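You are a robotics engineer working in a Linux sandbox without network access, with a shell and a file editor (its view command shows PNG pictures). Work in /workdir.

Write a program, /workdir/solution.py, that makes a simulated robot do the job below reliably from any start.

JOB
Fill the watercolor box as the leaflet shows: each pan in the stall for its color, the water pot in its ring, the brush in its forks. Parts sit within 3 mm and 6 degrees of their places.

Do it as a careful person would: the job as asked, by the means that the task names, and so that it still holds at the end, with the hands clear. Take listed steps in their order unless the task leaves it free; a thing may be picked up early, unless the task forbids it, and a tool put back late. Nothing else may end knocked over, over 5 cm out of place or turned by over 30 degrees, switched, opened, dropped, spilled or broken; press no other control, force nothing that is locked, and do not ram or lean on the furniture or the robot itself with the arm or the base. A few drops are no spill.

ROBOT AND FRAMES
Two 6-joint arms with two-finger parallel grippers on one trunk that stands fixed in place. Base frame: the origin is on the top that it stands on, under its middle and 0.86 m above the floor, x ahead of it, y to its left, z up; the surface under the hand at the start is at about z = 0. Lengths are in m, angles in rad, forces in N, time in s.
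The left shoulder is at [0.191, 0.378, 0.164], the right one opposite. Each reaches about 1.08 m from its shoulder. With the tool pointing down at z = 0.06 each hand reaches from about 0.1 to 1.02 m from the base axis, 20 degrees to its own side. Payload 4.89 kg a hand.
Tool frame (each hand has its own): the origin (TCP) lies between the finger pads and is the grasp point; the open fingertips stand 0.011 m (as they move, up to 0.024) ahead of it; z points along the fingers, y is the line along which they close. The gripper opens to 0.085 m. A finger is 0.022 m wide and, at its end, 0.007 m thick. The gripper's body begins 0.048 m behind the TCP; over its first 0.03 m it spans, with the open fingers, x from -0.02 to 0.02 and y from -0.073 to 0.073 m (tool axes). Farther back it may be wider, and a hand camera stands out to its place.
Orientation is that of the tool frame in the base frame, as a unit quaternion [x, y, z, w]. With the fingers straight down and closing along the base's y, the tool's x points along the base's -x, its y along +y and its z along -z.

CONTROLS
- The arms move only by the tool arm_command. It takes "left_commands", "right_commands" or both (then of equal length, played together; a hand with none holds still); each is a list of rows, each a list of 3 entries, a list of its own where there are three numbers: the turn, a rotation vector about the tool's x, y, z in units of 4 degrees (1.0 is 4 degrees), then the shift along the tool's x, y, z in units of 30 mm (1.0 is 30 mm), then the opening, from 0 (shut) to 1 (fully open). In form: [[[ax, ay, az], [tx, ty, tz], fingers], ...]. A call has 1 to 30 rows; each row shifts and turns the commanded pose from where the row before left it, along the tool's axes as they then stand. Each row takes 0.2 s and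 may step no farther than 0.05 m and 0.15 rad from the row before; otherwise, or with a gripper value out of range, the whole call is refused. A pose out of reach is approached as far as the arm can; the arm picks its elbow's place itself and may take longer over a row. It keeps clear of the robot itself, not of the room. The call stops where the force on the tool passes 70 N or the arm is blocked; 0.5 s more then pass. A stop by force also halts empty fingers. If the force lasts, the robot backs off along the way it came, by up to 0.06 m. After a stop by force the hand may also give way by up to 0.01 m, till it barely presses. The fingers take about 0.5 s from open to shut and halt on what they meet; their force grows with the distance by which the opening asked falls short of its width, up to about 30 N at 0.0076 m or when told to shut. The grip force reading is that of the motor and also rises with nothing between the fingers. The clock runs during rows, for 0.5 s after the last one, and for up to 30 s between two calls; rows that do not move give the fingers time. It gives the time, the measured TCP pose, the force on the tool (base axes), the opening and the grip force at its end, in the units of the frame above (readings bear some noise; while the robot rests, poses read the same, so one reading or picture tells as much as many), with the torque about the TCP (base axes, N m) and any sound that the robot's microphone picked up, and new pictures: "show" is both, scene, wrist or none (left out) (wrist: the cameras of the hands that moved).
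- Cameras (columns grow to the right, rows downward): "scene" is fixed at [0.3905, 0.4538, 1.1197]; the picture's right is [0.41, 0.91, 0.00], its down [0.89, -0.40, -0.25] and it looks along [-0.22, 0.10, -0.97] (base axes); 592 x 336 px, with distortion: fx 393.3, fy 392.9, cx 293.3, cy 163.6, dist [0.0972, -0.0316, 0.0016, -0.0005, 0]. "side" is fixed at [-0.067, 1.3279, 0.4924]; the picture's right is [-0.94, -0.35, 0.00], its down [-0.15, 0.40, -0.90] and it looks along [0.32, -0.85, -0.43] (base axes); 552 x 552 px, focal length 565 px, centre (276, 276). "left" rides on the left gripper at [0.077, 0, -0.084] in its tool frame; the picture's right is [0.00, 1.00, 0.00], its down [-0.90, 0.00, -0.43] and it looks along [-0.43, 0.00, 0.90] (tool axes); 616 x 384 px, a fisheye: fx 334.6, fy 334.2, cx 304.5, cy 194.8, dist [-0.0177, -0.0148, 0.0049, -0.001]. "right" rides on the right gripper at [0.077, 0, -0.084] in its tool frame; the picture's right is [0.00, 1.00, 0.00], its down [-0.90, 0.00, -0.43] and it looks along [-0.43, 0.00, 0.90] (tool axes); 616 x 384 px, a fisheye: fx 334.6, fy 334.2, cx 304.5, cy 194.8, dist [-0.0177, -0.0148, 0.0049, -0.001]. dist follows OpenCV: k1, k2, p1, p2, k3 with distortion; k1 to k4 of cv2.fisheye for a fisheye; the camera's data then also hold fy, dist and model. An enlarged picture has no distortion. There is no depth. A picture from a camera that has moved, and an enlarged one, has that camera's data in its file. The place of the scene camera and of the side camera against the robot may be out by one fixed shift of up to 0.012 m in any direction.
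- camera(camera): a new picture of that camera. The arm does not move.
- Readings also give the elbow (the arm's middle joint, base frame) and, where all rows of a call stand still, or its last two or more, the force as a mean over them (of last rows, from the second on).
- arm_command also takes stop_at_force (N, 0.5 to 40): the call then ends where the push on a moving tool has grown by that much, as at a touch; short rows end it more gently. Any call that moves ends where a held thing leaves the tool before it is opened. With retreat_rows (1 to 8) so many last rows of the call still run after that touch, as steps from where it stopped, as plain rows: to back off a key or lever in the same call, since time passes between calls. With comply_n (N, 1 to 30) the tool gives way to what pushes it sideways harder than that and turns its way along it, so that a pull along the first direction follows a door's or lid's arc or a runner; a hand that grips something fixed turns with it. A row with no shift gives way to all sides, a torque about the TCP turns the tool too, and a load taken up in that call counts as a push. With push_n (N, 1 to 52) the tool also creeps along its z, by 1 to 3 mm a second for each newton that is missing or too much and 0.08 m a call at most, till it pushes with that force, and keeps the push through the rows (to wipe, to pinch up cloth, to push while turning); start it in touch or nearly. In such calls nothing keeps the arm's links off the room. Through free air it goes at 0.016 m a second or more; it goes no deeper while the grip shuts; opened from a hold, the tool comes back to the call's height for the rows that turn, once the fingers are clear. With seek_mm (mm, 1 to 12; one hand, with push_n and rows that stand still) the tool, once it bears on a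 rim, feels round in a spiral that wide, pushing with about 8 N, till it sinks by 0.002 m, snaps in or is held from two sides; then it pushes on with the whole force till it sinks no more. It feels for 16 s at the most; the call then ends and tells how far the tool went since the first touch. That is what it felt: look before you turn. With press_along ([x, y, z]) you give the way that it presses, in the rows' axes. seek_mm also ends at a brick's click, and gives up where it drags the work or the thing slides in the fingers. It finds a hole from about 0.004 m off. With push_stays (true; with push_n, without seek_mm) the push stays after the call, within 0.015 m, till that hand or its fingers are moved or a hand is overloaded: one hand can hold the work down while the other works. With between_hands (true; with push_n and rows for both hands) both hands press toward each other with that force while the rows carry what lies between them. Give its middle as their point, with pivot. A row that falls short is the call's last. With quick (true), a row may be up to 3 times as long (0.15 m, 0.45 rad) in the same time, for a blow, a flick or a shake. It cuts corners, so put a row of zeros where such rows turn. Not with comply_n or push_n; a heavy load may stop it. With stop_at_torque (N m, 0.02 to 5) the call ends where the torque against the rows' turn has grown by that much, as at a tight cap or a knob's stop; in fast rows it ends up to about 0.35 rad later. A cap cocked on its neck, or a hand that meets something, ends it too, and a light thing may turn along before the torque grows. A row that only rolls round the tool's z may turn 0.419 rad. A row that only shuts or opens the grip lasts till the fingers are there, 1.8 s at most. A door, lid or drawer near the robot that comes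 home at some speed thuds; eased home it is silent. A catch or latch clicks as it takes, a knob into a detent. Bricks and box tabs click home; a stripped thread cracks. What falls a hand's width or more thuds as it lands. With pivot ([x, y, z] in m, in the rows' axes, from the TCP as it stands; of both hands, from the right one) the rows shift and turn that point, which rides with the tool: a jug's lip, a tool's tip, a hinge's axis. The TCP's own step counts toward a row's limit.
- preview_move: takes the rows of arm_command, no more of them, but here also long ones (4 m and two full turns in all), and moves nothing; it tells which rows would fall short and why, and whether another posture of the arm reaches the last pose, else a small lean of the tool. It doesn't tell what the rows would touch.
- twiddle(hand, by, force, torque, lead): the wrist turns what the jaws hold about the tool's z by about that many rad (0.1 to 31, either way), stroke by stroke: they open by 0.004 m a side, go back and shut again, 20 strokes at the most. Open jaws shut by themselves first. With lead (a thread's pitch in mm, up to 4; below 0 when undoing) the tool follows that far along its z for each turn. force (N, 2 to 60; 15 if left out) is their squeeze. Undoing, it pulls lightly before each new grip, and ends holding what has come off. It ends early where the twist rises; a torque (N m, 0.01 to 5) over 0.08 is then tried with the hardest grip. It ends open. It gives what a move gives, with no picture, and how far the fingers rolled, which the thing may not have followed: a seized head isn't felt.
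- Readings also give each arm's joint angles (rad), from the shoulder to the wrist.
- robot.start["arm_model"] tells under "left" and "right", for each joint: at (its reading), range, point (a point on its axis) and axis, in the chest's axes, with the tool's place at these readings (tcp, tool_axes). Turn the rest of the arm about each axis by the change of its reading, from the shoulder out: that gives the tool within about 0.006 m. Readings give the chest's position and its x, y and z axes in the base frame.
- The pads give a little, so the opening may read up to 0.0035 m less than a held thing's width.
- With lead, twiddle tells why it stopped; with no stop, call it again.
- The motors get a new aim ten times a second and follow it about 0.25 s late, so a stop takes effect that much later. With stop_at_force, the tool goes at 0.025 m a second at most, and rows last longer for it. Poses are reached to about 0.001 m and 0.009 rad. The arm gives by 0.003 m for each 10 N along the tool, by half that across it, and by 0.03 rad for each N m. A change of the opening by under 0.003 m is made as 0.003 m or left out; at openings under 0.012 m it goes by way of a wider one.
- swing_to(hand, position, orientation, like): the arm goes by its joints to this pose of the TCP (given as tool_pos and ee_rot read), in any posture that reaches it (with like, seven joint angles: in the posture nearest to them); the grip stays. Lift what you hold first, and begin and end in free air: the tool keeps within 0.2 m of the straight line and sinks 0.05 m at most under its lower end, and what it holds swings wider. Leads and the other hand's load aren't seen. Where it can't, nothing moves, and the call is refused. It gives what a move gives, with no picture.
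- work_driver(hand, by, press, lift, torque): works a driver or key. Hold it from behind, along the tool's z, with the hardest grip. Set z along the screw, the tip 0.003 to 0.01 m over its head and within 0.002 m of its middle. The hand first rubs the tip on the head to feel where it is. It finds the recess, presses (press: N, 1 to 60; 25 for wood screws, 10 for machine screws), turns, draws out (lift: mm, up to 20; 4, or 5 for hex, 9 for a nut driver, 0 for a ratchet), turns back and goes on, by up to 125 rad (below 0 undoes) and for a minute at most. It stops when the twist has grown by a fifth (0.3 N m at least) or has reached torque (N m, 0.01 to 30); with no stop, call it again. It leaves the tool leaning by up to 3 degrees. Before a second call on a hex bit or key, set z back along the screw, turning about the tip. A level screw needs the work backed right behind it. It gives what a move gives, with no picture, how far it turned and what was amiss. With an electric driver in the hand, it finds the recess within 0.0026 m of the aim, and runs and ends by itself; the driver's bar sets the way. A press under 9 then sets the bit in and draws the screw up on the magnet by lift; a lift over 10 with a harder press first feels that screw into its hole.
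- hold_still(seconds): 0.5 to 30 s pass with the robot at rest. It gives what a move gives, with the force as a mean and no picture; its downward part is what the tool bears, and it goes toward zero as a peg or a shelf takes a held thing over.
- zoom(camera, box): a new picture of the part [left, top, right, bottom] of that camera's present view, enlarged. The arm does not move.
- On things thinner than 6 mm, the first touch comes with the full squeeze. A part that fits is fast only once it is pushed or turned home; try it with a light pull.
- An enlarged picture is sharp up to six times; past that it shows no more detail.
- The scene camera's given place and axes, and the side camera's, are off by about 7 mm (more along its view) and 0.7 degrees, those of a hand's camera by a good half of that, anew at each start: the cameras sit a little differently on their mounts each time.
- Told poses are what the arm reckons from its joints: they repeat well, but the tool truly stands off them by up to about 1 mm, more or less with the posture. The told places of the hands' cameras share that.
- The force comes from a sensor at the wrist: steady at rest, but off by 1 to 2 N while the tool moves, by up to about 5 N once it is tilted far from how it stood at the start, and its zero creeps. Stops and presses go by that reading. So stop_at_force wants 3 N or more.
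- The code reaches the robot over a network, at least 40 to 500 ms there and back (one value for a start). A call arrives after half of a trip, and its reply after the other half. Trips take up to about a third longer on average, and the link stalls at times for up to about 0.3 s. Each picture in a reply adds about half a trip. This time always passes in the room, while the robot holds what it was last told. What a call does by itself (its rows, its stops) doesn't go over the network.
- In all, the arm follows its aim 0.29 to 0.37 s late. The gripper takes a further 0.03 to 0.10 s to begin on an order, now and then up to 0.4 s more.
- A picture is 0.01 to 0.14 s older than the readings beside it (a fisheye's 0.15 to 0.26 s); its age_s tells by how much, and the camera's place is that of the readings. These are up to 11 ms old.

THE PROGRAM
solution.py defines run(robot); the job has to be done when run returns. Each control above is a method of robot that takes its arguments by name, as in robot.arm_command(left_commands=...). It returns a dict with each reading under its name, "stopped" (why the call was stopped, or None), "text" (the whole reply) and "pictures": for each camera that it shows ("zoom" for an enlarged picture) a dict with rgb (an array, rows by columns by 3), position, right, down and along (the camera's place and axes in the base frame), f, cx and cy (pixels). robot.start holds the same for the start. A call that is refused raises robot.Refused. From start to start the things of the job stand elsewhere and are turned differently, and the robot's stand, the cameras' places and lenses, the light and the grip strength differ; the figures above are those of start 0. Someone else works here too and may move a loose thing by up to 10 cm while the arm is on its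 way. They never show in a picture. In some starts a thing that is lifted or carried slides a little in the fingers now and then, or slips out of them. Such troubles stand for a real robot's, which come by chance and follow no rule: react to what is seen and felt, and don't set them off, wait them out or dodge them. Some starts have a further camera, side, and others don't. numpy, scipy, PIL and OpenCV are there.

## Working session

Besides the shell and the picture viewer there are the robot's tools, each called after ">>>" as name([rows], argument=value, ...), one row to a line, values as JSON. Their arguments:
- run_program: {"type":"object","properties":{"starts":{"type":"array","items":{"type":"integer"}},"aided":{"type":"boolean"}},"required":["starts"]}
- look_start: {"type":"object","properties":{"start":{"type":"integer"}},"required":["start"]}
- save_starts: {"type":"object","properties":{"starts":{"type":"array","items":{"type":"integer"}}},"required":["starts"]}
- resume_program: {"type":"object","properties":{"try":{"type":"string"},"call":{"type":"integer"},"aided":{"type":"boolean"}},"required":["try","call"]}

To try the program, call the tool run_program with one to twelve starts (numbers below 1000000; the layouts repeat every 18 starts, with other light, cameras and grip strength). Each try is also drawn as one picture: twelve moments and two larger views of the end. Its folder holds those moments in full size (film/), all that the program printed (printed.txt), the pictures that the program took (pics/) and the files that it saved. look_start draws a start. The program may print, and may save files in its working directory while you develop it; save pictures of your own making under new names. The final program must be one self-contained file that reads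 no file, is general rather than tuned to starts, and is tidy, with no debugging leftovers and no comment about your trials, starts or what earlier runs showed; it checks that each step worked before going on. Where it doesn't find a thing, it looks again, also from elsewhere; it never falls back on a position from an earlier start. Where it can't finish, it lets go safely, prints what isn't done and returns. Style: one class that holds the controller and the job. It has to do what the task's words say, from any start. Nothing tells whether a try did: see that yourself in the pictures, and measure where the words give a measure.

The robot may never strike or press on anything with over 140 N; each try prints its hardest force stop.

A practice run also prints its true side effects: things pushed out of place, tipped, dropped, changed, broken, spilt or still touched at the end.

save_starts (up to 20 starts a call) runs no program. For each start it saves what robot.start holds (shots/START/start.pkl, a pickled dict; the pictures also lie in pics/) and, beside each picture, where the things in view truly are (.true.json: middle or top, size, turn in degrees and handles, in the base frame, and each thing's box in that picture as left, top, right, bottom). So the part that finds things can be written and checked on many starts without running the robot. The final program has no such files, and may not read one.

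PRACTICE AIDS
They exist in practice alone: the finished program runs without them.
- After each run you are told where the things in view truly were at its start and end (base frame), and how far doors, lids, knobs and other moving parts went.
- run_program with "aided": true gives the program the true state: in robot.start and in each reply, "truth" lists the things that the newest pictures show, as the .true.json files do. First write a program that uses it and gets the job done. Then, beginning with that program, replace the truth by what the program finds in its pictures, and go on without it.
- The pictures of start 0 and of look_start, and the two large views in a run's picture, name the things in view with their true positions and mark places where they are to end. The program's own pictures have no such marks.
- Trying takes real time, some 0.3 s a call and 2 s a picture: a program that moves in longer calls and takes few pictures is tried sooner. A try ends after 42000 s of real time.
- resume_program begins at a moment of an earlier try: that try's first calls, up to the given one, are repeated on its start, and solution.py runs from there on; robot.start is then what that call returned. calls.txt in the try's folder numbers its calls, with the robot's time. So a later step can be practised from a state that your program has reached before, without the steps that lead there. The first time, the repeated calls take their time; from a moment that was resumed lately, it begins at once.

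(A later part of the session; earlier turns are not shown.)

>>> run_program(starts=[218,219,220,221,222,223,224,225,226,227,228,229])

```text
start 218: the program ran to its end; ended at 750 s after 359 calls; force stops 0; side effects: none; picture: runs/020_start218/film.png
truly, at the start (base frame, m): paint pan middle [0.225, 0.313, 0.016], turned -25.0 degrees; paint pan middle [0.41, 0.721, 0.013], turned -36.0 degrees; paint pan middle [0.15, 0.217, 0.013], turned 111.0 degrees; paint pan middle [0.175, 0.814, 0.016], turned -180.0 degrees; paint pan middle [0.33, 0.669, 0.016], turned -126.0 degrees; paint pan middle [0.406, 0.371, 0.014], turned 56.0 degrees; paint pan middle [0.385, 0.798, 0.016], turned 148.0 degrees; paint pan middle [0.229, 0.197, 0.013], turned 37.0 degrees; paint pan middle [0.346, 0.733, 0.016], turned -127.0 degrees; paint pan middle [0.164, 0.315, 0.016], turned -80.0 degrees; water pot middle [0.315, 0.822, 0.025], turned 26.0 degrees; pocket brush middle [0.356, 0.308, 0.013], turned -90.0 degrees; yellow t-shirt middle [0.242, 0.97, 0.032], its own corners (two of the hem, then the upper outer ends) [[0.186, 0.932, 0.001], [0.226, 0.953, 0.001], [0.322, 0.922, 0.005], [0.203, 1.061, 0.001]], the middle of its top edge [0.318, 1.017, 0.009], 23% lying open; glass muller middle [0.33, -0.05, 0.05], turned 90.0 degrees; airbrush colour cup middle [0.38, 0.91, 0.016], turned 90.0 degrees; airbrush colour cup middle [0.38, 0.97, 0.016], turned 90.0 degrees
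truly, at the end (base frame, m): paint pan middle [0.263, 0.603, 0.02], turned 90.0 degrees; paint pan middle [0.262, 0.575, 0.02], turned 90.0 degrees; paint pan middle [0.263, 0.547, 0.02], turned -90.0 degrees; paint pan middle [0.262, 0.52, 0.02], turned -90.0 degrees; paint pan middle [0.262, 0.491, 0.02], turned 90.0 degrees; paint pan middle [0.201, 0.603, 0.02], turned 90.0 degrees; paint pan middle [0.201, 0.576, 0.02], turned 91.0 degrees; paint pan middle [0.201, 0.548, 0.02], turned 90.0 degrees; paint pan middle [0.201, 0.52, 0.02], turned 90.0 degrees; paint pan middle [0.201, 0.492, 0.02], turned -90.0 degrees; water pot middle [0.256, 0.444, 0.029], turned -35.0 degrees; pocket brush middle [0.232, 0.532, 0.028], turned -90.0 degrees; watercolor box middle [0.281, 0.519, 0.02], turned -90.0 degrees; watercolor parts board middle [0.28, 0.52, 0.006], turned -90.0 degrees; watercolor leaflet middle [0.552, 0.565, 0.133], turned -94.0 degrees; airbrush colour cup middle [0.38, 0.91, 0.016], turned 90.0 degrees
truly, parts that move: brush spinner crank turns from 0 (shut) to 360 (open) degrees: 0 at the start, 0 to 0 on the way, 0 at the end; ultrasonic run key slides from 0 (shut) to 4 (open) mm: -0 at the start, -0 to -0 on the way, -0 at the end
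brown pan: the fingers met something on the way down
brown pan: the fingers met something on the way down
The box is filled.
END [] 2121s real, 185s cpu

start 219: the program ran to its end; ended at 705 s after 309 calls; force stops 0; side effects: none; picture: runs/020_start219/film.png
truly, at the start (base frame, m): paint pan middle [0.412, 0.238, 0.013], turned -140.0 degrees; paint pan middle [0.24, 0.847, 0.012], turned 63.0 degrees; paint pan middle [0.336, 0.203, 0.014], turned -163.0 degrees; paint pan middle [0.334, 0.73, 0.016], turned -12.0 degrees; paint pan middle [0.413, 0.715, 0.008], turned -178.0 degrees; paint pan middle [0.146, 0.22, 0.013], turned 65.0 degrees; paint pan middle [0.415, 0.84, 0.008], turned 58.0 degrees; paint pan middle [0.309, 0.272, 0.016], turned -94.0 degrees; paint pan middle [0.301, 0.668, 0.016], turned -96.0 degrees; paint pan middle [0.228, 0.202, 0.014], turned -40.0 degrees; water pot middle [0.212, 0.672, 0.025], turned -118.0 degrees; pocket brush middle [0.356, 0.308, 0.013], turned -90.0 degrees; rinsing jar middle [0.49, 0.23, 0.05], turned 90.0 degrees; ink bottle middle [0.762, 0.113, 0.321], turned -71.0 degrees; watercolor leaflet middle [0.561, 0.511, 0.133], turned -89.0 degrees; ink bottle middle [0.767, 0.063, 0.321], turned -89.0 degrees
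truly, at the end (base frame, m): paint pan middle [0.262, 0.604, 0.02], turned 90.0 degrees; paint pan middle [0.263, 0.576, 0.02], turned -90.0 degrees; paint pan middle [0.262, 0.548, 0.02], turned -90.0 degrees; paint pan middle [0.262, 0.52, 0.02], turned -89.0 degrees; paint pan middle [0.262, 0.492, 0.02], turned -90.0 degrees; paint pan middle [0.2, 0.604, 0.02], turned -91.0 degrees; paint pan middle [0.2, 0.576, 0.02], turned -90.0 degrees; paint pan middle [0.2, 0.548, 0.02], turned 90.0 degrees; paint pan middle [0.2, 0.52, 0.02], turned -89.0 degrees; paint pan middle [0.201, 0.492, 0.02], turned -90.0 degrees; water pot middle [0.255, 0.445, 0.029], turned -168.0 degrees; pocket brush middle [0.231, 0.532, 0.028], turned -90.0 degrees; watercolor box middle [0.28, 0.52, 0.02], turned -90.0 degrees; watercolor parts board middle [0.28, 0.52, 0.006], turned -90.0 degrees; painting bench top left drawer middle [0.277, 0.68, -0.13], slid to 0.0 (shut 0.0, open 0.601); airbrush colour cup middle [0.38, 0.91, 0.016], turned 90.0 degrees
truly, parts that move: brush spinner crank turns from 0 (shut) to 360 (open) degrees: 0 at the start, 0 to 0 on the way, 0 at the end; ultrasonic run key slides from 0 (shut) to 4 (open) mm: -0 at the start, -0 to -0 on the way, -0 at the end; painting bench top left drawer slides from 0 (shut) to 601 (open) mm: 0 at the start, 0 to 0 on the way, 0 at the end; painting bench top right drawer slides from 0 (shut) to 601 (open) mm: 0 at the start, 0 to 0 on the way, 0 at the end; painting bench bottom left drawer slides from 0 (shut) to 601 (open) mm: 0 at the start, 0 to 0 on the way, 0 at the end; painting bench bottom right drawer slides from 0 (shut) to 601 (open) mm: 0 at the start, 0 to 0 on the way, 0 at the end
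The box is filled.
END [] 1967s real, 156s cpu

start 220: the program ran to its end; ended at 738 s after 344 calls; force stops 0; side effects: none; picture: runs/020_start220/film.png
truly, at the start (base frame, m): paint pan middle [0.291, 0.288, 0.016], turned 31.0 degrees; paint pan middle [0.163, 0.769, 0.016], turned -89.0 degrees; paint pan middle [0.238, 0.216, 0.016], turned -77.0 degrees; paint pan middle [0.343, 0.672, 0.016], turned -173.0 degrees; paint pan middle [0.145, 0.838, 0.008], turned -16.0 degrees; paint pan middle [0.15, 0.286, 0.012], turned -180.0 degrees; paint pan middle [0.264, 0.824, 0.016], turned -134.0 degrees; paint pan middle [0.166, 0.233, 0.016], turned -135.0 degrees; paint pan middle [0.365, 0.821, 0.016], turned 120.0 degrees; paint pan middle [0.294, 0.689, 0.016], turned -71.0 degrees; water pot middle [0.183, 0.697, 0.025], turned 127.0 degrees; pocket brush middle [0.356, 0.308, 0.013], turned -90.0 degrees; airbrush colour cup middle [0.38, 0.91, 0.016], turned 90.0 degrees; airbrush colour cup middle [0.38, 0.97, 0.016], turned 90.0 degrees; glass muller middle [0.33, -0.05, 0.05], turned 90.0 degrees; yellow t-shirt middle [0.242, 0.97, 0.032], its own corners (two of the hem, then the upper outer ends) [[0.186, 0.932, 0.001], [0.226, 0.953, 0.001], [0.322, 0.922, 0.005], [0.203, 1.061, 0.001]], the middle of its top edge [0.318, 1.017, 0.009], 23% lying open
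truly, at the end (base frame, m): paint pan middle [0.263, 0.604, 0.02], turned 90.0 degrees; paint pan middle [0.262, 0.575, 0.02], turned -90.0 degrees; paint pan middle [0.263, 0.548, 0.02], turned 90.0 degrees; paint pan middle [0.263, 0.519, 0.02], turned -90.0 degrees; paint pan middle [0.263, 0.491, 0.02], turned -90.0 degrees; paint pan middle [0.2, 0.604, 0.02], turned -90.0 degrees; paint pan middle [0.2, 0.575, 0.02], turned -90.0 degrees; paint pan middle [0.2, 0.547, 0.02], turned 90.0 degrees; paint pan middle [0.201, 0.52, 0.02], turned 90.0 degrees; paint pan middle [0.201, 0.491, 0.02], turned -90.0 degrees; water pot middle [0.255, 0.445, 0.029], turned 68.0 degrees; pocket brush middle [0.231, 0.532, 0.028], turned -90.0 degrees; watercolor box middle [0.28, 0.52, 0.02], turned -90.0 degrees; watercolor parts board middle [0.28, 0.52, 0.006], turned -90.0 degrees; watercolor leaflet middle [0.549, 0.552, 0.133], turned -97.0 degrees; airbrush colour cup middle [0.38, 0.91, 0.016], turned 90.0 degrees
truly, parts that move: ultrasonic run key slides from 0 (shut) to 4 (open) mm: -0 at the start, -0 to -0 on the way, -0 at the end; brush spinner crank turns from 0 (shut) to 360 (open) degrees: 0 at the start, 0 to 0 on the way, 0 at the end
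red pan: it isn't held as it should be
The box is filled.
END [] 1977s real, 146s cpu

start 221: the program ran to its end; ended at 768 s after 351 calls; force stops 0; side effects: none; picture: runs/020_start221/film.png
truly, at the start (base frame, m): paint pan middle [0.317, 0.256, 0.016], turned 30.0 degrees; paint pan middle [0.213, 0.799, 0.016], turned 50.0 degrees; paint pan middle [0.404, 0.25, 0.015], turned -74.0 degrees; paint pan middle [0.413, 0.779, 0.012], turned 1.0 degrees; paint pan middle [0.205, 0.672, 0.016], turned -88.0 degrees; paint pan middle [0.163, 0.217, 0.016], turned -70.0 degrees; paint pan middle [0.344, 0.747, 0.016], turned 98.0 degrees; paint pan middle [0.414, 0.347, 0.013], turned 59.0 degrees; paint pan middle [0.257, 0.687, 0.016], turned 70.0 degrees; paint pan middle [0.241, 0.381, 0.016], turned -73.0 degrees; water pot middle [0.311, 0.807, 0.025], turned -54.0 degrees; pocket brush middle [0.356, 0.308, 0.013], turned -90.0 degrees; ink bottle middle [0.767, 0.063, 0.321], turned -89.0 degrees; ink bottle middle [0.762, 0.113, 0.321], turned -71.0 degrees; airbrush colour cup middle [0.38, 0.91, 0.016], turned 90.0 degrees; rinsing jar middle [0.49, 0.23, 0.05], turned 90.0 degrees
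truly, at the end (base frame, m): paint pan middle [0.262, 0.603, 0.02], turned 90.0 degrees; paint pan middle [0.262, 0.575, 0.02], turned -90.0 degrees; paint pan middle [0.262, 0.547, 0.02], turned -90.0 degrees; paint pan middle [0.262, 0.519, 0.02], turned -89.0 degrees; paint pan middle [0.262, 0.491, 0.02], turned -90.0 degrees; paint pan middle [0.2, 0.603, 0.02], turned 90.0 degrees; paint pan middle [0.2, 0.575, 0.02], turned 90.0 degrees; paint pan middle [0.2, 0.547, 0.02], turned 91.0 degrees; paint pan middle [0.201, 0.52, 0.02], turned 90.0 degrees; paint pan middle [0.201, 0.491, 0.02], turned -90.0 degrees; water pot middle [0.255, 0.444, 0.029], turned -103.0 degrees; pocket brush middle [0.231, 0.531, 0.028], turned -90.0 degrees; watercolor box middle [0.28, 0.519, 0.02], turned -90.0 degrees; watercolor parts board middle [0.28, 0.52, 0.006], turned -90.0 degrees; painting bench top left drawer middle [0.277, 0.68, -0.13], slid to 0.0 (shut 0.0, open 0.601); airbrush colour cup middle [0.38, 0.91, 0.016], turned 90.0 degrees
truly, parts that move: ultrasonic run key slides from 0 (shut) to 4 (open) mm: -0 at the start, -0 to -0 on the way, -0 at the end; brush spinner crank turns from 0 (shut) to 360 (open) degrees: 0 at the start, 0 to 0 on the way, 0 at the end; painting bench top left drawer slides from 0 (shut) to 601 (open) mm: 0 at the start, 0 to 0 on the way, 0 at the end; painting bench top right drawer slides from 0 (shut) to 601 (open) mm: 0 at the start, 0 to 0 on the way, 0 at the end; painting bench bottom left drawer slides from 0 (shut) to 601 (open) mm: 0 at the start, 0 to 0 on the way, 0 at the end; painting bench bottom right drawer slides from 0 (shut) to 601 (open) mm: 0 at the start, 0 to 0 on the way, 0 at the end
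green pan: it isn't where it was
The box is filled.
END [] 2196s real, 200s cpu

start 222: the program ran to its end; ended at 707 s after 323 calls; force stops 0; side effects: none; picture: runs/020_start222/film.png
truly, at the start (base frame, m): paint pan middle [0.275, 0.368, 0.016], turned -98.0 degrees; paint pan middle [0.234, 0.759, 0.016], turned 44.0 degrees; paint pan middle [0.273, 0.206, 0.015], turned 160.0 degrees; paint pan middle [0.357, 0.673, 0.016], turned -9.0 degrees; paint pan middle [0.145, 0.799, 0.012], turned -10.0 degrees; paint pan middle [0.305, 0.302, 0.016], turned -68.0 degrees; paint pan middle [0.321, 0.775, 0.016], turned 75.0 degrees; paint pan middle [0.208, 0.318, 0.016], turned 131.0 degrees; paint pan middle [0.214, 0.68, 0.016], turned -115.0 degrees; paint pan middle [0.182, 0.226, 0.016], turned -158.0 degrees; water pot middle [0.282, 0.838, 0.023], turned 8.0 degrees; pocket brush middle [0.356, 0.308, 0.013], turned -90.0 degrees; glass muller middle [0.33, -0.05, 0.05], turned 90.0 degrees; airbrush colour cup middle [0.38, 0.91, 0.016], turned 90.0 degrees; airbrush colour cup middle [0.38, 0.97, 0.016], turned 90.0 degrees; ultrasonic run key middle [0.471, 0.858, 0.03], slid to -0.0 (shut 0.0, open 0.004)
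truly, at the end (base frame, m): paint pan middle [0.262, 0.604, 0.02], turned 90.0 degrees; paint pan middle [0.261, 0.576, 0.02], turned 90.0 degrees; paint pan middle [0.262, 0.548, 0.02], turned 90.0 degrees; paint pan middle [0.261, 0.52, 0.02], turned -90.0 degrees; paint pan middle [0.262, 0.492, 0.02], turned -90.0 degrees; paint pan middle [0.2, 0.604, 0.02], turned 90.0 degrees; paint pan middle [0.2, 0.576, 0.02], turned 90.0 degrees; paint pan middle [0.2, 0.548, 0.02], turned -90.0 degrees; paint pan middle [0.199, 0.52, 0.02], turned -90.0 degrees; paint pan middle [0.2, 0.492, 0.02], turned -90.0 degrees; water pot middle [0.254, 0.444, 0.029], turned 135.0 degrees; pocket brush middle [0.231, 0.532, 0.028], turned -90.0 degrees; watercolor box middle [0.28, 0.52, 0.02], turned -90.0 degrees; watercolor parts board middle [0.28, 0.52, 0.006], turned -90.0 degrees; watercolor leaflet middle [0.549, 0.567, 0.133], turned -85.0 degrees; airbrush colour cup middle [0.38, 0.91, 0.016], turned 90.0 degrees
truly, parts that move: ultrasonic run key slides from 0 (shut) to 4 (open) mm: -0 at the start, -0 to -0 on the way, -0 at the end; brush spinner crank turns from 0 (shut) to 360 (open) degrees: 0 at the start, 0 to 0 on the way, 0 at the end
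The box is filled.
END [] 2132s real, 196s cpu

start 223: the program ran to its end; ended at 711 s after 317 calls; force stops 0; side effects: none; picture: runs/020_start223/film.png
truly, at the start (base frame, m): paint pan middle [0.244, 0.374, 0.016], turned 172.0 degrees; paint pan middle [0.41, 0.758, 0.013], turned 60.0 degrees; paint pan middle [0.295, 0.204, 0.014], turned -50.0 degrees; paint pan middle [0.246, 0.761, 0.016], turned 153.0 degrees; paint pan middle [0.243, 0.825, 0.016], turned -173.0 degrees; paint pan middle [0.273, 0.284, 0.016], turned -116.0 degrees; paint pan middle [0.393, 0.672, 0.016], turned -106.0 degrees; paint pan middle [0.221, 0.197, 0.013], turned -122.0 degrees; paint pan middle [0.307, 0.789, 0.016], turned -160.0 degrees; paint pan middle [0.182, 0.339, 0.016], turned 154.0 degrees; water pot middle [0.306, 0.676, 0.025], turned 123.0 degrees; pocket brush middle [0.356, 0.308, 0.013], turned -90.0 degrees; yellow t-shirt middle [0.242, 0.97, 0.032], its own corners (two of the hem, then the upper outer ends) [[0.186, 0.932, 0.001], [0.226, 0.953, 0.001], [0.322, 0.922, 0.005], [0.203, 1.061, 0.001]], the middle of its top edge [0.318, 1.017, 0.009], 23% lying open; airbrush colour cup middle [0.38, 0.91, 0.016], turned 90.0 degrees; airbrush colour cup middle [0.38, 0.97, 0.016], turned 90.0 degrees; glass muller middle [0.33, -0.05, 0.05], turned 90.0 degrees
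truly, at the end (base frame, m): paint pan middle [0.263, 0.604, 0.02], turned -90.0 degrees; paint pan middle [0.263, 0.576, 0.02], turned -90.0 degrees; paint pan middle [0.263, 0.548, 0.02], turned -90.0 degrees; paint pan middle [0.263, 0.52, 0.02], turned -89.0 degrees; paint pan middle [0.263, 0.491, 0.02], turned 90.0 degrees; paint pan middle [0.201, 0.604, 0.02], turned -90.0 degrees; paint pan middle [0.201, 0.575, 0.02], turned 90.0 degrees; paint pan middle [0.201, 0.548, 0.02], turned -90.0 degrees; paint pan middle [0.201, 0.52, 0.02], turned 90.0 degrees; paint pan middle [0.201, 0.492, 0.02], turned 90.0 degrees; water pot middle [0.256, 0.445, 0.029], turned 79.0 degrees; pocket brush middle [0.231, 0.533, 0.028], turned -90.0 degrees; watercolor box middle [0.281, 0.52, 0.02], turned -90.0 degrees; watercolor parts board middle [0.28, 0.52, 0.006], turned -90.0 degrees; airbrush colour cup middle [0.38, 0.91, 0.016], turned 90.0 degrees; yellow t-shirt middle [0.242, 0.97, 0.032], its own corners (two of the hem, then the upper outer ends) [[0.186, 0.932, 0.001], [0.226, 0.953, 0.001], [0.322, 0.922, 0.005], [0.203, 1.061, 0.001]], the middle of its top edge [0.318, 1.017, 0.009], 23% lying open
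truly, parts that move: brush spinner crank turns from 0 (shut) to 360 (open) degrees: 0 at the start, 0 to 0 on the way, 0 at the end; ultrasonic run key slides from 0 (shut) to 4 (open) mm: -0 at the start, -0 to -0 on the way, -0 at the end
teal pan: it isn't where it was
The box is filled.
END [] 2091s real, 167s cpu

start 224: the program ran to its end; ended at 821 s after 309 calls; force stops 0; side effects: none; picture: runs/020_start224/film.png
truly, at the start (base frame, m): paint pan middle [0.322, 0.349, 0.016], turned 174.0 degrees; paint pan middle [0.297, 0.846, 0.012], turned 16.0 degrees; paint pan middle [0.231, 0.31, 0.016], turned -10.0 degrees; paint pan middle [0.357, 0.679, 0.016], turned 121.0 degrees; paint pan middle [0.408, 0.8, 0.014], turned -62.0 degrees; paint pan middle [0.197, 0.373, 0.016], turned 157.0 degrees; paint pan middle [0.36, 0.731, 0.016], turned 4.0 degrees; paint pan middle [0.205, 0.202, 0.014], turned 47.0 degrees; paint pan middle [0.264, 0.368, 0.016], turned 33.0 degrees; paint pan middle [0.312, 0.256, 0.016], turned -72.0 degrees; water pot middle [0.3, 0.764, 0.025], turned 126.0 degrees; pocket brush middle [0.356, 0.308, 0.013], turned -90.0 degrees; yellow t-shirt middle [0.242, 0.97, 0.032], its own corners (two of the hem, then the upper outer ends) [[0.186, 0.932, 0.001], [0.226, 0.953, 0.001], [0.322, 0.922, 0.005], [0.203, 1.061, 0.001]], the middle of its top edge [0.318, 1.017, 0.009], 23% lying open; glass mulling slab middle [0.52, -0.05, 0.005], turned -90.0 degrees; glass muller middle [0.33, -0.05, 0.05], turned 90.0 degrees; rinsing jar middle [0.49, 0.23, 0.05], turned 90.0 degrees
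truly, at the end (base frame, m): paint pan middle [0.262, 0.604, 0.02], turned -90.0 degrees; paint pan middle [0.262, 0.576, 0.02], turned 90.0 degrees; paint pan middle [0.262, 0.547, 0.02], turned 90.0 degrees; paint pan middle [0.262, 0.52, 0.02], turned 90.0 degrees; paint pan middle [0.262, 0.491, 0.02], turned 90.0 degrees; paint pan middle [0.2, 0.604, 0.02], turned -90.0 degrees; paint pan middle [0.2, 0.575, 0.02], turned 90.0 degrees; paint pan middle [0.2, 0.547, 0.02], turned 90.0 degrees; paint pan middle [0.2, 0.519, 0.02], turned 90.0 degrees; paint pan middle [0.2, 0.491, 0.02], turned -90.0 degrees; water pot middle [0.255, 0.445, 0.029], turned 67.0 degrees; pocket brush middle [0.231, 0.532, 0.028], turned -89.0 degrees; watercolor box middle [0.28, 0.52, 0.02], turned -90.0 degrees; watercolor parts board middle [0.28, 0.52, 0.006], turned -90.0 degrees; airbrush colour cup middle [0.38, 0.91, 0.016], turned 90.0 degrees; yellow t-shirt middle [0.242, 0.97, 0.032], its own corners (two of the hem, then the upper outer ends) [[0.186, 0.932, 0.001], [0.226, 0.953, 0.001], [0.322, 0.922, 0.005], [0.203, 1.061, 0.001]], the middle of its top edge [0.318, 1.017, 0.009], 23% lying open
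truly, parts that move: brush spinner crank turns from 0 (shut) to 360 (open) degrees: 0 at the start, 0 to 0 on the way, 0 at the end; ultrasonic run key slides from 0 (shut) to 4 (open) mm: -0 at the start, -0 to -0 on the way, -0 at the end
blue pan: it isn't where it was
The box is filled.
END [] 2252s real, 213s cpu

start 225: the program ran to its end; ended at 867 s after 350 calls; force stops 0; side effects: none; picture: runs/020_start225/film.png
truly, at the start (base frame, m): paint pan middle [0.405, 0.377, 0.015], turned 121.0 degrees; paint pan middle [0.279, 0.782, 0.016], turned -89.0 degrees; paint pan middle [0.143, 0.227, 0.008], turned -167.0 degrees; paint pan middle [0.302, 0.669, 0.016], turned -129.0 degrees; paint pan middle [0.197, 0.729, 0.016], turned 26.0 degrees; paint pan middle [0.258, 0.271, 0.016], turned 22.0 degrees; paint pan middle [0.13, 0.722, 0.008], turned -54.0 degrees; paint pan middle [0.344, 0.199, 0.013], turned -146.0 degrees; paint pan middle [0.264, 0.841, 0.013], turned 33.0 degrees; paint pan middle [0.184, 0.323, 0.016], turned -37.0 degrees; water pot middle [0.388, 0.775, 0.025], turned -137.0 degrees; pocket brush middle [0.356, 0.308, 0.013], turned -90.0 degrees; glass mulling slab middle [0.52, -0.05, 0.005], turned -90.0 degrees; ink bottle middle [0.767, 0.063, 0.321], turned -89.0 degrees; glass muller middle [0.33, -0.05, 0.05], turned 90.0 degrees; airbrush colour cup middle [0.38, 0.91, 0.016], turned 90.0 degrees
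truly, at the end (base frame, m): paint pan middle [0.262, 0.604, 0.02], turned -90.0 degrees; paint pan middle [0.262, 0.576, 0.02], turned -90.0 degrees; paint pan middle [0.262, 0.548, 0.02], turned -90.0 degrees; paint pan middle [0.262, 0.519, 0.02], turned 90.0 degrees; paint pan middle [0.262, 0.492, 0.02], turned -90.0 degrees; paint pan middle [0.2, 0.604, 0.02], turned 90.0 degrees; paint pan middle [0.2, 0.575, 0.02], turned -90.0 degrees; paint pan middle [0.2, 0.547, 0.02], turned -90.0 degrees; paint pan middle [0.2, 0.519, 0.02], turned -90.0 degrees; paint pan middle [0.2, 0.492, 0.02], turned -90.0 degrees; water pot middle [0.255, 0.445, 0.029], turned 104.0 degrees; pocket brush middle [0.23, 0.533, 0.028], turned -90.0 degrees; watercolor box middle [0.28, 0.52, 0.02], turned -90.0 degrees; watercolor parts board middle [0.28, 0.52, 0.006], turned -90.0 degrees; airbrush colour cup middle [0.38, 0.91, 0.016], turned 90.0 degrees; yellow t-shirt middle [0.242, 0.97, 0.032], its own corners (two of the hem, then the upper outer ends) [[0.186, 0.932, 0.001], [0.226, 0.953, 0.001], [0.322, 0.922, 0.005], [0.203, 1.061, 0.001]], the middle of its top edge [0.318, 1.017, 0.009], 23% lying open
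truly, parts that move: ultrasonic run key slides from 0 (shut) to 4 (open) mm: -0 at the start, -0 to -0 on the way, -0 at the end; brush spinner crank turns from 0 (shut) to 360 (open) degrees: 0 at the start, 0 to 0 on the way, 0 at the end
pink pan: it isn't where it was
red pan: the hand can't get there
The box is filled.
END [] 2274s real, 190s cpu

start 226: the program ran to its end; ended at 661 s after 293 calls; force stops 0; side effects: none; picture: runs/020_start226/film.png
truly, at the start (base frame, m): paint pan middle [0.398, 0.341, 0.016], turned -139.0 degrees; paint pan middle [0.383, 0.707, 0.016], turned 5.0 degrees; paint pan middle [0.195, 0.378, 0.016], turned -44.0 degrees; paint pan middle [0.303, 0.672, 0.016], turned -25.0 degrees; paint pan middle [0.269, 0.78, 0.016], turned -149.0 degrees; paint pan middle [0.259, 0.269, 0.016], turned 175.0 degrees; paint pan middle [0.191, 0.757, 0.016], turned -39.0 degrees; paint pan middle [0.163, 0.212, 0.016], turned -35.0 degrees; paint pan middle [0.337, 0.794, 0.016], turned 95.0 degrees; paint pan middle [0.317, 0.283, 0.016], turned -33.0 degrees; water pot middle [0.394, 0.807, 0.025], turned -84.0 degrees; pocket brush middle [0.356, 0.308, 0.013], turned -90.0 degrees; ink bottle middle [0.762, 0.113, 0.321], turned -71.0 degrees; yellow t-shirt middle [0.242, 0.97, 0.032], its own corners (two of the hem, then the upper outer ends) [[0.186, 0.932, 0.001], [0.226, 0.953, 0.001], [0.322, 0.922, 0.005], [0.203, 1.061, 0.001]], the middle of its top edge [0.318, 1.017, 0.009], 23% lying open; rinsing jar middle [0.49, 0.23, 0.05], turned 90.0 degrees; ink bottle middle [0.783, 0.18, 0.321], turned -84.0 degrees
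truly, at the end (base frame, m): paint pan middle [0.261, 0.603, 0.02], turned 90.0 degrees; paint pan middle [0.262, 0.575, 0.02], turned 90.0 degrees; paint pan middle [0.261, 0.547, 0.02], turned 90.0 degrees; paint pan middle [0.261, 0.519, 0.02], turned -90.0 degrees; paint pan middle [0.261, 0.491, 0.02], turned 90.0 degrees; paint pan middle [0.199, 0.603, 0.02], turned -90.0 degrees; paint pan middle [0.2, 0.575, 0.02], turned -90.0 degrees; paint pan middle [0.199, 0.547, 0.02], turned 90.0 degrees; paint pan middle [0.199, 0.519, 0.02], turned -90.0 degrees; paint pan middle [0.199, 0.491, 0.02], turned -90.0 degrees; water pot middle [0.254, 0.443, 0.029], turned 160.0 degrees; pocket brush middle [0.229, 0.532, 0.028], turned -90.0 degrees; watercolor box middle [0.279, 0.519, 0.02], turned -90.0 degrees; watercolor parts board middle [0.28, 0.52, 0.006], turned -90.0 degrees; painting bench top left drawer middle [0.277, 0.68, -0.13], slid to 0.0 (shut 0.0, open 0.601); airbrush colour cup middle [0.38, 0.91, 0.016], turned 90.0 degrees
truly, parts that move: brush spinner crank turns from 0 (shut) to 360 (open) degrees: 0 at the start, 0 to 0 on the way, 0 at the end; ultrasonic run key slides from 0 (shut) to 4 (open) mm: -0 at the start, -0 to -0 on the way, -0 at the end; painting bench top left drawer slides from 0 (shut) to 601 (open) mm: 0 at the start, 0 to 0 on the way, 0 at the end; painting bench top right drawer slides from 0 (shut) to 601 (open) mm: 0 at the start, 0 to 0 on the way, 0 at the end; painting bench bottom left drawer slides from 0 (shut) to 601 (open) mm: 0 at the start, 0 to 0 on the way, 0 at the end; painting bench bottom right drawer slides from 0 (shut) to 601 (open) mm: 0 at the start, 0 to 0 on the way, 0 at the end
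The box is filled.
END [] 2047s real, 194s cpu

start 227: the program ran to its end; ended at 890 s after 373 calls; force stops 0; side effects: none; picture: runs/020_start227/film.png
truly, at the start (base frame, m): paint pan middle [0.41, 0.311, 0.013], turned -130.0 degrees; paint pan middle [0.18, 0.677, 0.016], turned -89.0 degrees; paint pan middle [0.259, 0.222, 0.016], turned 24.0 degrees; paint pan middle [0.269, 0.767, 0.016], turned -133.0 degrees; paint pan middle [0.186, 0.787, 0.016], turned 76.0 degrees; paint pan middle [0.3, 0.288, 0.016], turned 111.0 degrees; paint pan middle [0.334, 0.796, 0.016], turned 73.0 degrees; paint pan middle [0.154, 0.222, 0.014], turned 27.0 degrees; paint pan middle [0.313, 0.677, 0.016], turned -32.0 degrees; paint pan middle [0.26, 0.37, 0.016], turned 131.0 degrees; water pot middle [0.388, 0.705, 0.025], turned 25.0 degrees; pocket brush middle [0.356, 0.308, 0.013], turned -90.0 degrees; airbrush colour cup middle [0.38, 0.91, 0.016], turned 90.0 degrees; ink bottle middle [0.767, 0.063, 0.321], turned -89.0 degrees; glass mulling slab middle [0.52, -0.05, 0.005], turned -90.0 degrees; airbrush colour cup middle [0.38, 0.97, 0.016], turned 90.0 degrees
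truly, at the end (base frame, m): paint pan middle [0.261, 0.602, 0.02], turned 90.0 degrees; paint pan middle [0.261, 0.574, 0.02], turned -90.0 degrees; paint pan middle [0.261, 0.546, 0.02], turned 90.0 degrees; paint pan middle [0.261, 0.517, 0.02], turned -90.0 degrees; paint pan middle [0.261, 0.489, 0.02], turned -90.0 degrees; paint pan middle [0.199, 0.602, 0.02], turned -90.0 degrees; paint pan middle [0.2, 0.573, 0.02], turned 90.0 degrees; paint pan middle [0.199, 0.546, 0.02], turned 90.0 degrees; paint pan middle [0.199, 0.518, 0.02], turned -90.0 degrees; paint pan middle [0.2, 0.489, 0.02], turned 90.0 degrees; water pot middle [0.255, 0.443, 0.029], turned -76.0 degrees; pocket brush middle [0.23, 0.53, 0.028], turned -91.0 degrees; watercolor box middle [0.28, 0.518, 0.02], turned -90.0 degrees; watercolor parts board middle [0.28, 0.517, 0.006], turned -90.0 degrees; painting bench top left drawer middle [0.277, 0.68, -0.13], slid to 0.0 (shut 0.0, open 0.601); airbrush colour cup middle [0.38, 0.91, 0.016], turned 90.0 degrees
truly, parts that move: ultrasonic run key slides from 0 (shut) to 4 (open) mm: -0 at the start, -0 to -0 on the way, -0 at the end; brush spinner crank turns from 0 (shut) to 360 (open) degrees: 0 at the start, 0 to 0 on the way, 0 at the end; painting bench top left drawer slides from 0 (shut) to 601 (open) mm: 0 at the start, 0 to 0 on the way, 0 at the end; painting bench top right drawer slides from 0 (shut) to 601 (open) mm: 0 at the start, 0 to 0 on the way, 0 at the end; painting bench bottom left drawer slides from 0 (shut) to 601 (open) mm: 0 at the start, 0 to 0 on the way, 0 at the end; painting bench bottom right drawer slides from 0 (shut) to 601 (open) mm: 0 at the start, 0 to 0 on the way, 0 at the end
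teal pan: it isn't held as it should be
water pot: it isn't held as it should be
The box is filled.
END [] 2417s real, 180s cpu

start 228: the program ran to its end; ended at 675 s after 314 calls; force stops 0; side effects: none; picture: runs/020_start228/film.png
truly, at the start (base frame, m): paint pan middle [0.3, 0.277, 0.016], turned 166.0 degrees; paint pan middle [0.247, 0.676, 0.016], turned -180.0 degrees; paint pan middle [0.398, 0.3, 0.016], turned -143.0 degrees; paint pan middle [0.352, 0.665, 0.016], turned 42.0 degrees; paint pan middle [0.332, 0.837, 0.014], turned 170.0 degrees; paint pan middle [0.237, 0.2, 0.013], turned 131.0 degrees; paint pan middle [0.346, 0.758, 0.016], turned -39.0 degrees; paint pan middle [0.171, 0.292, 0.016], turned -179.0 degrees; paint pan middle [0.232, 0.815, 0.016], turned 75.0 degrees; paint pan middle [0.317, 0.331, 0.016], turned -172.0 degrees; water pot middle [0.195, 0.674, 0.025], turned -10.0 degrees; pocket brush middle [0.356, 0.308, 0.013], turned -90.0 degrees; airbrush colour cup middle [0.38, 0.91, 0.016], turned 90.0 degrees; airbrush colour cup middle [0.38, 0.97, 0.016], turned 90.0 degrees; ultrasonic run key middle [0.471, 0.858, 0.03], slid to -0.0 (shut 0.0, open 0.004); yellow t-shirt middle [0.241, 0.97, 0.032], its own corners (two of the hem, then the upper outer ends) [[0.185, 0.932, 0.001], [0.225, 0.954, 0.001], [0.322, 0.922, 0.005], [0.203, 1.061, 0.001]], the middle of its top edge [0.318, 1.017, 0.009], 23% lying open
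truly, at the end (base frame, m): paint pan middle [0.262, 0.604, 0.02], turned -90.0 degrees; paint pan middle [0.262, 0.576, 0.02], turned 90.0 degrees; paint pan middle [0.261, 0.548, 0.02], turned 90.0 degrees; paint pan middle [0.262, 0.52, 0.02], turned -89.0 degrees; paint pan middle [0.261, 0.492, 0.02], turned -90.0 degrees; paint pan middle [0.2, 0.604, 0.02], turned 90.0 degrees; paint pan middle [0.2, 0.576, 0.02], turned -90.0 degrees; paint pan middle [0.2, 0.548, 0.02], turned -90.0 degrees; paint pan middle [0.2, 0.52, 0.02], turned 90.0 degrees; paint pan middle [0.2, 0.492, 0.02], turned -90.0 degrees; water pot middle [0.255, 0.445, 0.029], turned -70.0 degrees; pocket brush middle [0.23, 0.533, 0.028], turned -90.0 degrees; watercolor box middle [0.28, 0.52, 0.02], turned -90.0 degrees; watercolor parts board middle [0.28, 0.52, 0.006], turned -90.0 degrees; watercolor leaflet middle [0.555, 0.584, 0.133], turned -87.0 degrees; airbrush colour cup middle [0.38, 0.91, 0.016], turned 90.0 degrees
truly, parts that move: ultrasonic run key slides from 0 (shut) to 4 (open) mm: -0 at the start, -0 to -0 on the way, -0 at the end; brush spinner crank turns from 0 (shut) to 360 (open) degrees: 0 at the start, 0 to 0 on the way, 0 at the end
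brown pan: it isn't where it was
The box is filled.
END [] 1916s real, 161s cpu

start 229: the program ran to its end; ended at 735 s after 342 calls; force stops 0; side effects: none; picture: runs/020_start229/film.png
truly, at the start (base frame, m): paint pan middle [0.408, 0.328, 0.014], turned -144.0 degrees; paint pan middle [0.267, 0.726, 0.016], turned -68.0 degrees; paint pan middle [0.292, 0.227, 0.016], turned 151.0 degrees; paint pan middle [0.381, 0.811, 0.016], turned -131.0 degrees; paint pan middle [0.156, 0.844, 0.012], turned -49.0 degrees; paint pan middle [0.166, 0.331, 0.016], turned 49.0 degrees; paint pan middle [0.384, 0.752, 0.016], turned -12.0 degrees; paint pan middle [0.157, 0.199, 0.013], turned -17.0 degrees; paint pan middle [0.171, 0.767, 0.016], turned -161.0 degrees; paint pan middle [0.221, 0.323, 0.016], turned -140.0 degrees; water pot middle [0.271, 0.784, 0.025], turned -126.0 degrees; pocket brush middle [0.356, 0.308, 0.013], turned -90.0 degrees; airbrush colour cup middle [0.38, 0.91, 0.016], turned 90.0 degrees; airbrush colour cup middle [0.38, 0.97, 0.016], turned 90.0 degrees; yellow t-shirt middle [0.242, 0.97, 0.032], its own corners (two of the hem, then the upper outer ends) [[0.186, 0.932, 0.001], [0.226, 0.953, 0.001], [0.322, 0.922, 0.005], [0.203, 1.061, 0.001]], the middle of its top edge [0.318, 1.017, 0.009], 23% lying open; ultrasonic run key middle [0.471, 0.858, 0.03], slid to -0.0 (shut 0.0, open 0.004)
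truly, at the end (base frame, m): paint pan middle [0.261, 0.604, 0.02], turned 90.0 degrees; paint pan middle [0.26, 0.576, 0.02], turned 91.0 degrees; paint pan middle [0.261, 0.548, 0.02], turned -90.0 degrees; paint pan middle [0.261, 0.52, 0.02], turned 90.0 degrees; paint pan middle [0.261, 0.492, 0.02], turned 91.0 degrees; paint pan middle [0.198, 0.604, 0.02], turned -90.0 degrees; paint pan middle [0.199, 0.576, 0.02], turned -90.0 degrees; paint pan middle [0.198, 0.548, 0.02], turned -90.0 degrees; paint pan middle [0.198, 0.52, 0.02], turned -90.0 degrees; paint pan middle [0.199, 0.492, 0.02], turned -90.0 degrees; water pot middle [0.253, 0.446, 0.029], turned -169.0 degrees; pocket brush middle [0.23, 0.533, 0.028], turned -89.0 degrees; watercolor box middle [0.279, 0.52, 0.02], turned -90.0 degrees; watercolor parts board middle [0.279, 0.52, 0.006], turned -90.0 degrees; painting bench top left drawer middle [0.277, 0.68, -0.13], slid to 0.0 (shut 0.0, open 0.601); airbrush colour cup middle [0.38, 0.91, 0.016], turned 90.0 degrees
truly, parts that move: ultrasonic run key slides from 0 (shut) to 4 (open) mm: -0 at the start, -0 to -0 on the way, -0 at the end; brush spinner crank turns from 0 (shut) to 360 (open) degrees: 0 at the start, 0 to 0 on the way, 0 at the end; painting bench top left drawer slides from 0 (shut) to 601 (open) mm: 0 at the start, 0 to 0 on the way, 0 at the end; painting bench top right drawer slides from 0 (shut) to 601 (open) mm: 0 at the start, 0 to 0 on the way, 0 at the end; painting bench bottom left drawer slides from 0 (shut) to 601 (open) mm: 0 at the start, 0 to 0 on the way, 0 at the end; painting bench bottom right drawer slides from 0 (shut) to 601 (open) mm: 0 at the start, 0 to 0 on the way, 0 at the end
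blue pan: it isn't held as it should be
The box is filled.
END [] 2130s real, 168s cpu
```

```bash
cd /workdir
for s in 218 220 221 223 224 225 227 228 229; do echo "== $s"; grep -v -e ' detect ' -e '  move ' -e '  box ' -e 'fit level' runs/020_start$s/dev.txt | grep -B4 -A3 MISHAP | grep -v -e 'grip.* 0\.[0-9] \[' -e '^--' -e SEATED | cut -c1-185; done
```

```text
== 218
[204 450s]   MEASURE brown pan [202, 204] 1.00 [346.1 732.5  15.4] up 1.00
[204 450s] PLAN brown pan direct 36 6.0 [-127.   40.] [90. 40.] [342. 727.  37.] [200. 525.  43.]
[206 459s]   fit pick [206] 1.00 [346.6 730.9  15.6] [ 0.5 -1.5  0.2  0.3  0.   0. ]
[208 462s]   MOVE-SHORT pick [ 0.   0.  34.5 -0.4 -0.1  0.2] F [-0.5, -1.8, -0.3] open 0.0481  ([-1.297, 0.187, 0.0, 2.78, 3.632, 1.339, 2.861], array([-127.,   40.]), array([342.76, 72
[208 462s] MISHAP the fingers met something on the way down
[213 469s]   MEASURE brown pan [211, 213] 1.00 [346.9 731.4  15.8] up 1.00
[213 469s] PLAN brown pan direct 36 6.0 [-127.   40.] [90. 40.] [343. 726.  37.] [200. 525.  43.]
[215 473s]   fit pick [215] 1.00 [346.6 731.   15.7] [-0.2 -0.4  0.1  0.1 -0.1  0. ]
[217 476s]   MOVE-SHORT pick [-0.   1.1 34.7 -0.1  0.2  0.2] F [-0.3, -1.1, 0.1] open 0.0481  ([-1.299, 0.187, 0.0, 2.779, 3.63, 1.34, 2.855], array([-127.,   40.]), array([342.75, 725.
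[217 476s] MISHAP the fingers met something on the way down
[222 483s]   MEASURE brown pan [220, 222] 1.00 [346.8 731.5  15.5] up 1.00
[222 483s] PLAN brown pan STAGE 36 6.0 [-127.   15.] [-180.   15.] [345. 729.  37.] [328. 719.  37.]
== 220
[101 255s] PLAN red pan direct 36 6.0 [-77.  15.] [90. 15.] [239. 212.  39.] [262. 550.  45.]
[103 261s]   fit pick [103] 1.00 [238.1 215.1  16.3] [-0.3 -0.4  0.2  0.4  0.1  0.1]
[106 267s]   grip 28.0 -> 36.1 33.0 [-0.2, 0.2, -0.7]
[108 272s]   MOVE-SHORT go [  53.4 -167.1   -2.7    3.1   -2.7  -83.6] F [0.1, 0.3, -1.0] open 0.0281 stopped in row 13 (left hand): the held thing left the tool; the commanded pose is 
[108 272s] MISHAP it isn't held as it should be
[113 279s]   MEASURE red pan [111, 113] 0.32 [315.8 425.4  10.2] up -0.87
[122 302s]   MEASURE red pan [120, 122] 1.00 [333.3 350.   16.1] up 1.00
== 221
[218 483s]   MEASURE green pan [216, 218] 0.98 [413.6 346.1  12.3] up 0.97
[218 483s] PLAN green pan STAGE 24 6.0 [149.  25.] [60. 35.] [410. 352.  34.] [287. 348.  37.]
[220 503s]   fit pick [220] 0.00 [413.6 346.1  12.3] [0. 0. 0. 0. 0. 0.]
[220 503s] MISHAP it isn't where it was
[226 512s]   MEASURE green pan [224, 226] 0.00 [413.7 346.   12.3] up 0.97
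[234 531s]   MEASURE green pan [232, 234] 1.00 [446.3 384.2   8.5] up 1.00
== 223
[176 420s]   MEASURE teal pan [174, 176] 1.00 [392.2 672.1  15.9] up 1.00
[176 420s] PLAN teal pan direct 24 6.0 [164.  15.] [ 0. 15.] [389. 673.  40.] [204. 576.  46.]
[178 429s]   fit pick [178] 0.00 [392.3 672.1  16. ] [ 0.2 -0.  -0.  -0.  -0.  -0. ]
[178 429s] MISHAP it isn't where it was
[183 435s]   MEASURE teal pan [181, 183] 0.00 [392.1 672.1  16. ] up 1.00
[191 452s]   MEASURE teal pan [189, 191] 0.98 [365.9 723.9  16.2] up 1.00
== 224
[231 625s]   MEASURE blue pan [229, 231] 1.00 [197.9 373.4  16.4] up 1.00
[231 625s] PLAN blue pan direct 36 6.0 [-23.  45.] [90. 45.] [210. 368.  38.] [200. 617.  43.]
[233 630s]   fit pick [233] 0.00 [197.9 373.4  16.3] [0. 0. 0. 0. 0. 0.]
[233 630s] MISHAP it isn't where it was
[238 640s]   MEASURE blue pan [236, 238] 0.00 [197.9 373.4  16.3] up 1.00
[246 662s]   MEASURE blue pan [244, 246] 1.00 [246.9 343.6  16. ] up 1.00
== 225
[87 275s]   MEASURE pink pan [85, 87] 0.99 [302.8 668.9  16.4] up 1.00
[87 275s] PLAN pink pan direct 36 6.0 [51. 15.] [90. 15.] [305. 671.  40.] [263. 522.  45.]
[89 280s]   fit pick [89] 0.00 [302.8 668.9  16.4] [0. 0. 0. 0. 0. 0.]
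[89 280s] MISHAP it isn't where it was
[94 287s]   MEASURE pink pan [92, 94] 0.29 [315.9 613.4   8.5] up -0.92
[102 308s]   MEASURE pink pan [100, 102] 1.00 [327.6 760.5  16.2] up 1.00
[123 355s]   MEASURE red pan [121, 123] 0.97 [144.5 226.5   7.9] up 1.00
[123 355s] PLAN red pan direct 36 6.0 [13. 40.] [90. 40.] [151. 228.  30.] [263. 554.  44.]
[124 358s]   MOVE-SHORT go [ 11.2  -7.6  45.9  -3.5 -37.5 -22. ] F [1.1, 0.6, 0.3] open 0.0479  ([0.353, -0.798, 0.0, 2.641, 1.806, 1.496, 0.147], array([13., 40.]), array([150.85, 227.
[124 358s] MISHAP the hand can't get there
[129 365s]   MEASURE red pan [127, 129] 0.99 [144.3 226.4   8.1] up 1.00
[129 365s] PLAN red pan direct 36 6.0 [-168.  -20.] [-90. -20.] [149. 227.  31.] [263. 553.  45.]
== 227
[160 407s]   MEASURE teal pan [158, 160] 1.00 [333.5 795.1  16.3] up 1.00
[160 407s] PLAN teal pan direct 24 6.0 [-17.  15.] [-0. 15.] [337. 794.  41.] [203. 574.  46.]
[162 412s]   fit pick [162] 1.00 [333.6 794.8  16.4] [ 0.1 -0.3  0.1  0.1  0.  -0. ]
[165 418s] MISHAP it isn't held as it should be
[171 427s]   MEASURE teal pan [169, 171] 0.00 [333.4 794.   16.4] up 1.00
[179 443s]   MEASURE teal pan [177, 179] 0.99 [278.9 756.5  15.9] up 1.00
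[301 705s] PLAN water pot direct 38 6.0 [135.  20.] [15. 20.] [378. 711.  43.] [266. 447.  48.]
[303 727s]   fit pick [303] 0.84 [387.1 702.7  25.7] [-0.2  0.4 -0.1 -0.1 -0.1 -0. ]
[306 733s]   grip 30.0 -> 36.7 27.0 [0.2, 0.9, 1.0]
[307 735s]   MOVE-SHORT pick [-0.5 -0.3 -0.2 -0.2 -0.2 -0. ] F [0.4, 0.8, 0.7] open 0.028 stopped in row 6 (left hand): the held thing left the tool; the commanded pose is now the measu
[307 735s] MISHAP it isn't held as it should be
[312 742s]   MEASURE water pot [310, 312] 0.94 [391.3 699.6  26.4] up 1.00
[312 742s] PLAN water pot direct 38 6.0 [156.  20.] [30. 20.] [381. 704.  48.] [263. 450.  52.]
== 228
[193 440s]   MEASURE brown pan [191, 193] 0.99 [232.5 814.1  16.1] up 1.00
[193 440s] PLAN brown pan direct 36 6.0 [-105.   40.] [90. 40.] [231. 808.  38.] [201. 525.  44.]
[196 451s]   fit pick [196] 0.02 [232.6 814.3  16.3] [-0. -0. -0.  0. -0.  0.]
[196 451s] MISHAP it isn't where it was
[201 458s]   MEASURE brown pan [199, 201] 0.13 [224.3 747.5  16. ] up -1.00
[209 473s]   MEASURE brown pan [207, 209] 0.99 [223.5 747.   16.3] up 1.00
== 229
[263 589s] PLAN blue pan direct 36 6.0 [-30.   5.] [90.  5.] [288. 335.  37.] [200. 612.  43.]
[265 594s]   fit pick [265] 1.00 [281.6 339.3  15.9] [ 0.4 -0.   0.1  0.1  0.3  0. ]
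[268 600s]   grip 28.0 -> 36.0 28.8 [-0.6, 1.3, 0.3]
[270 604s]   MOVE-SHORT go [ 101.  -209.    -4.1   -0.2   -0.1  -93.5] F [-0.4, 0.3, 0.3] open 0.0283 stopped in row 5 (left hand): the held thing left the tool; the commanded pose is n
[270 604s] MISHAP it isn't held as it should be
[275 609s]   MEASURE blue pan [273, 275] 0.99 [306.5 366.8  16.3] up 1.00
[279 616s]   MEASURE blue pan [277, 279] 0.99 [306.5 367.   15.8] up 1.00
```

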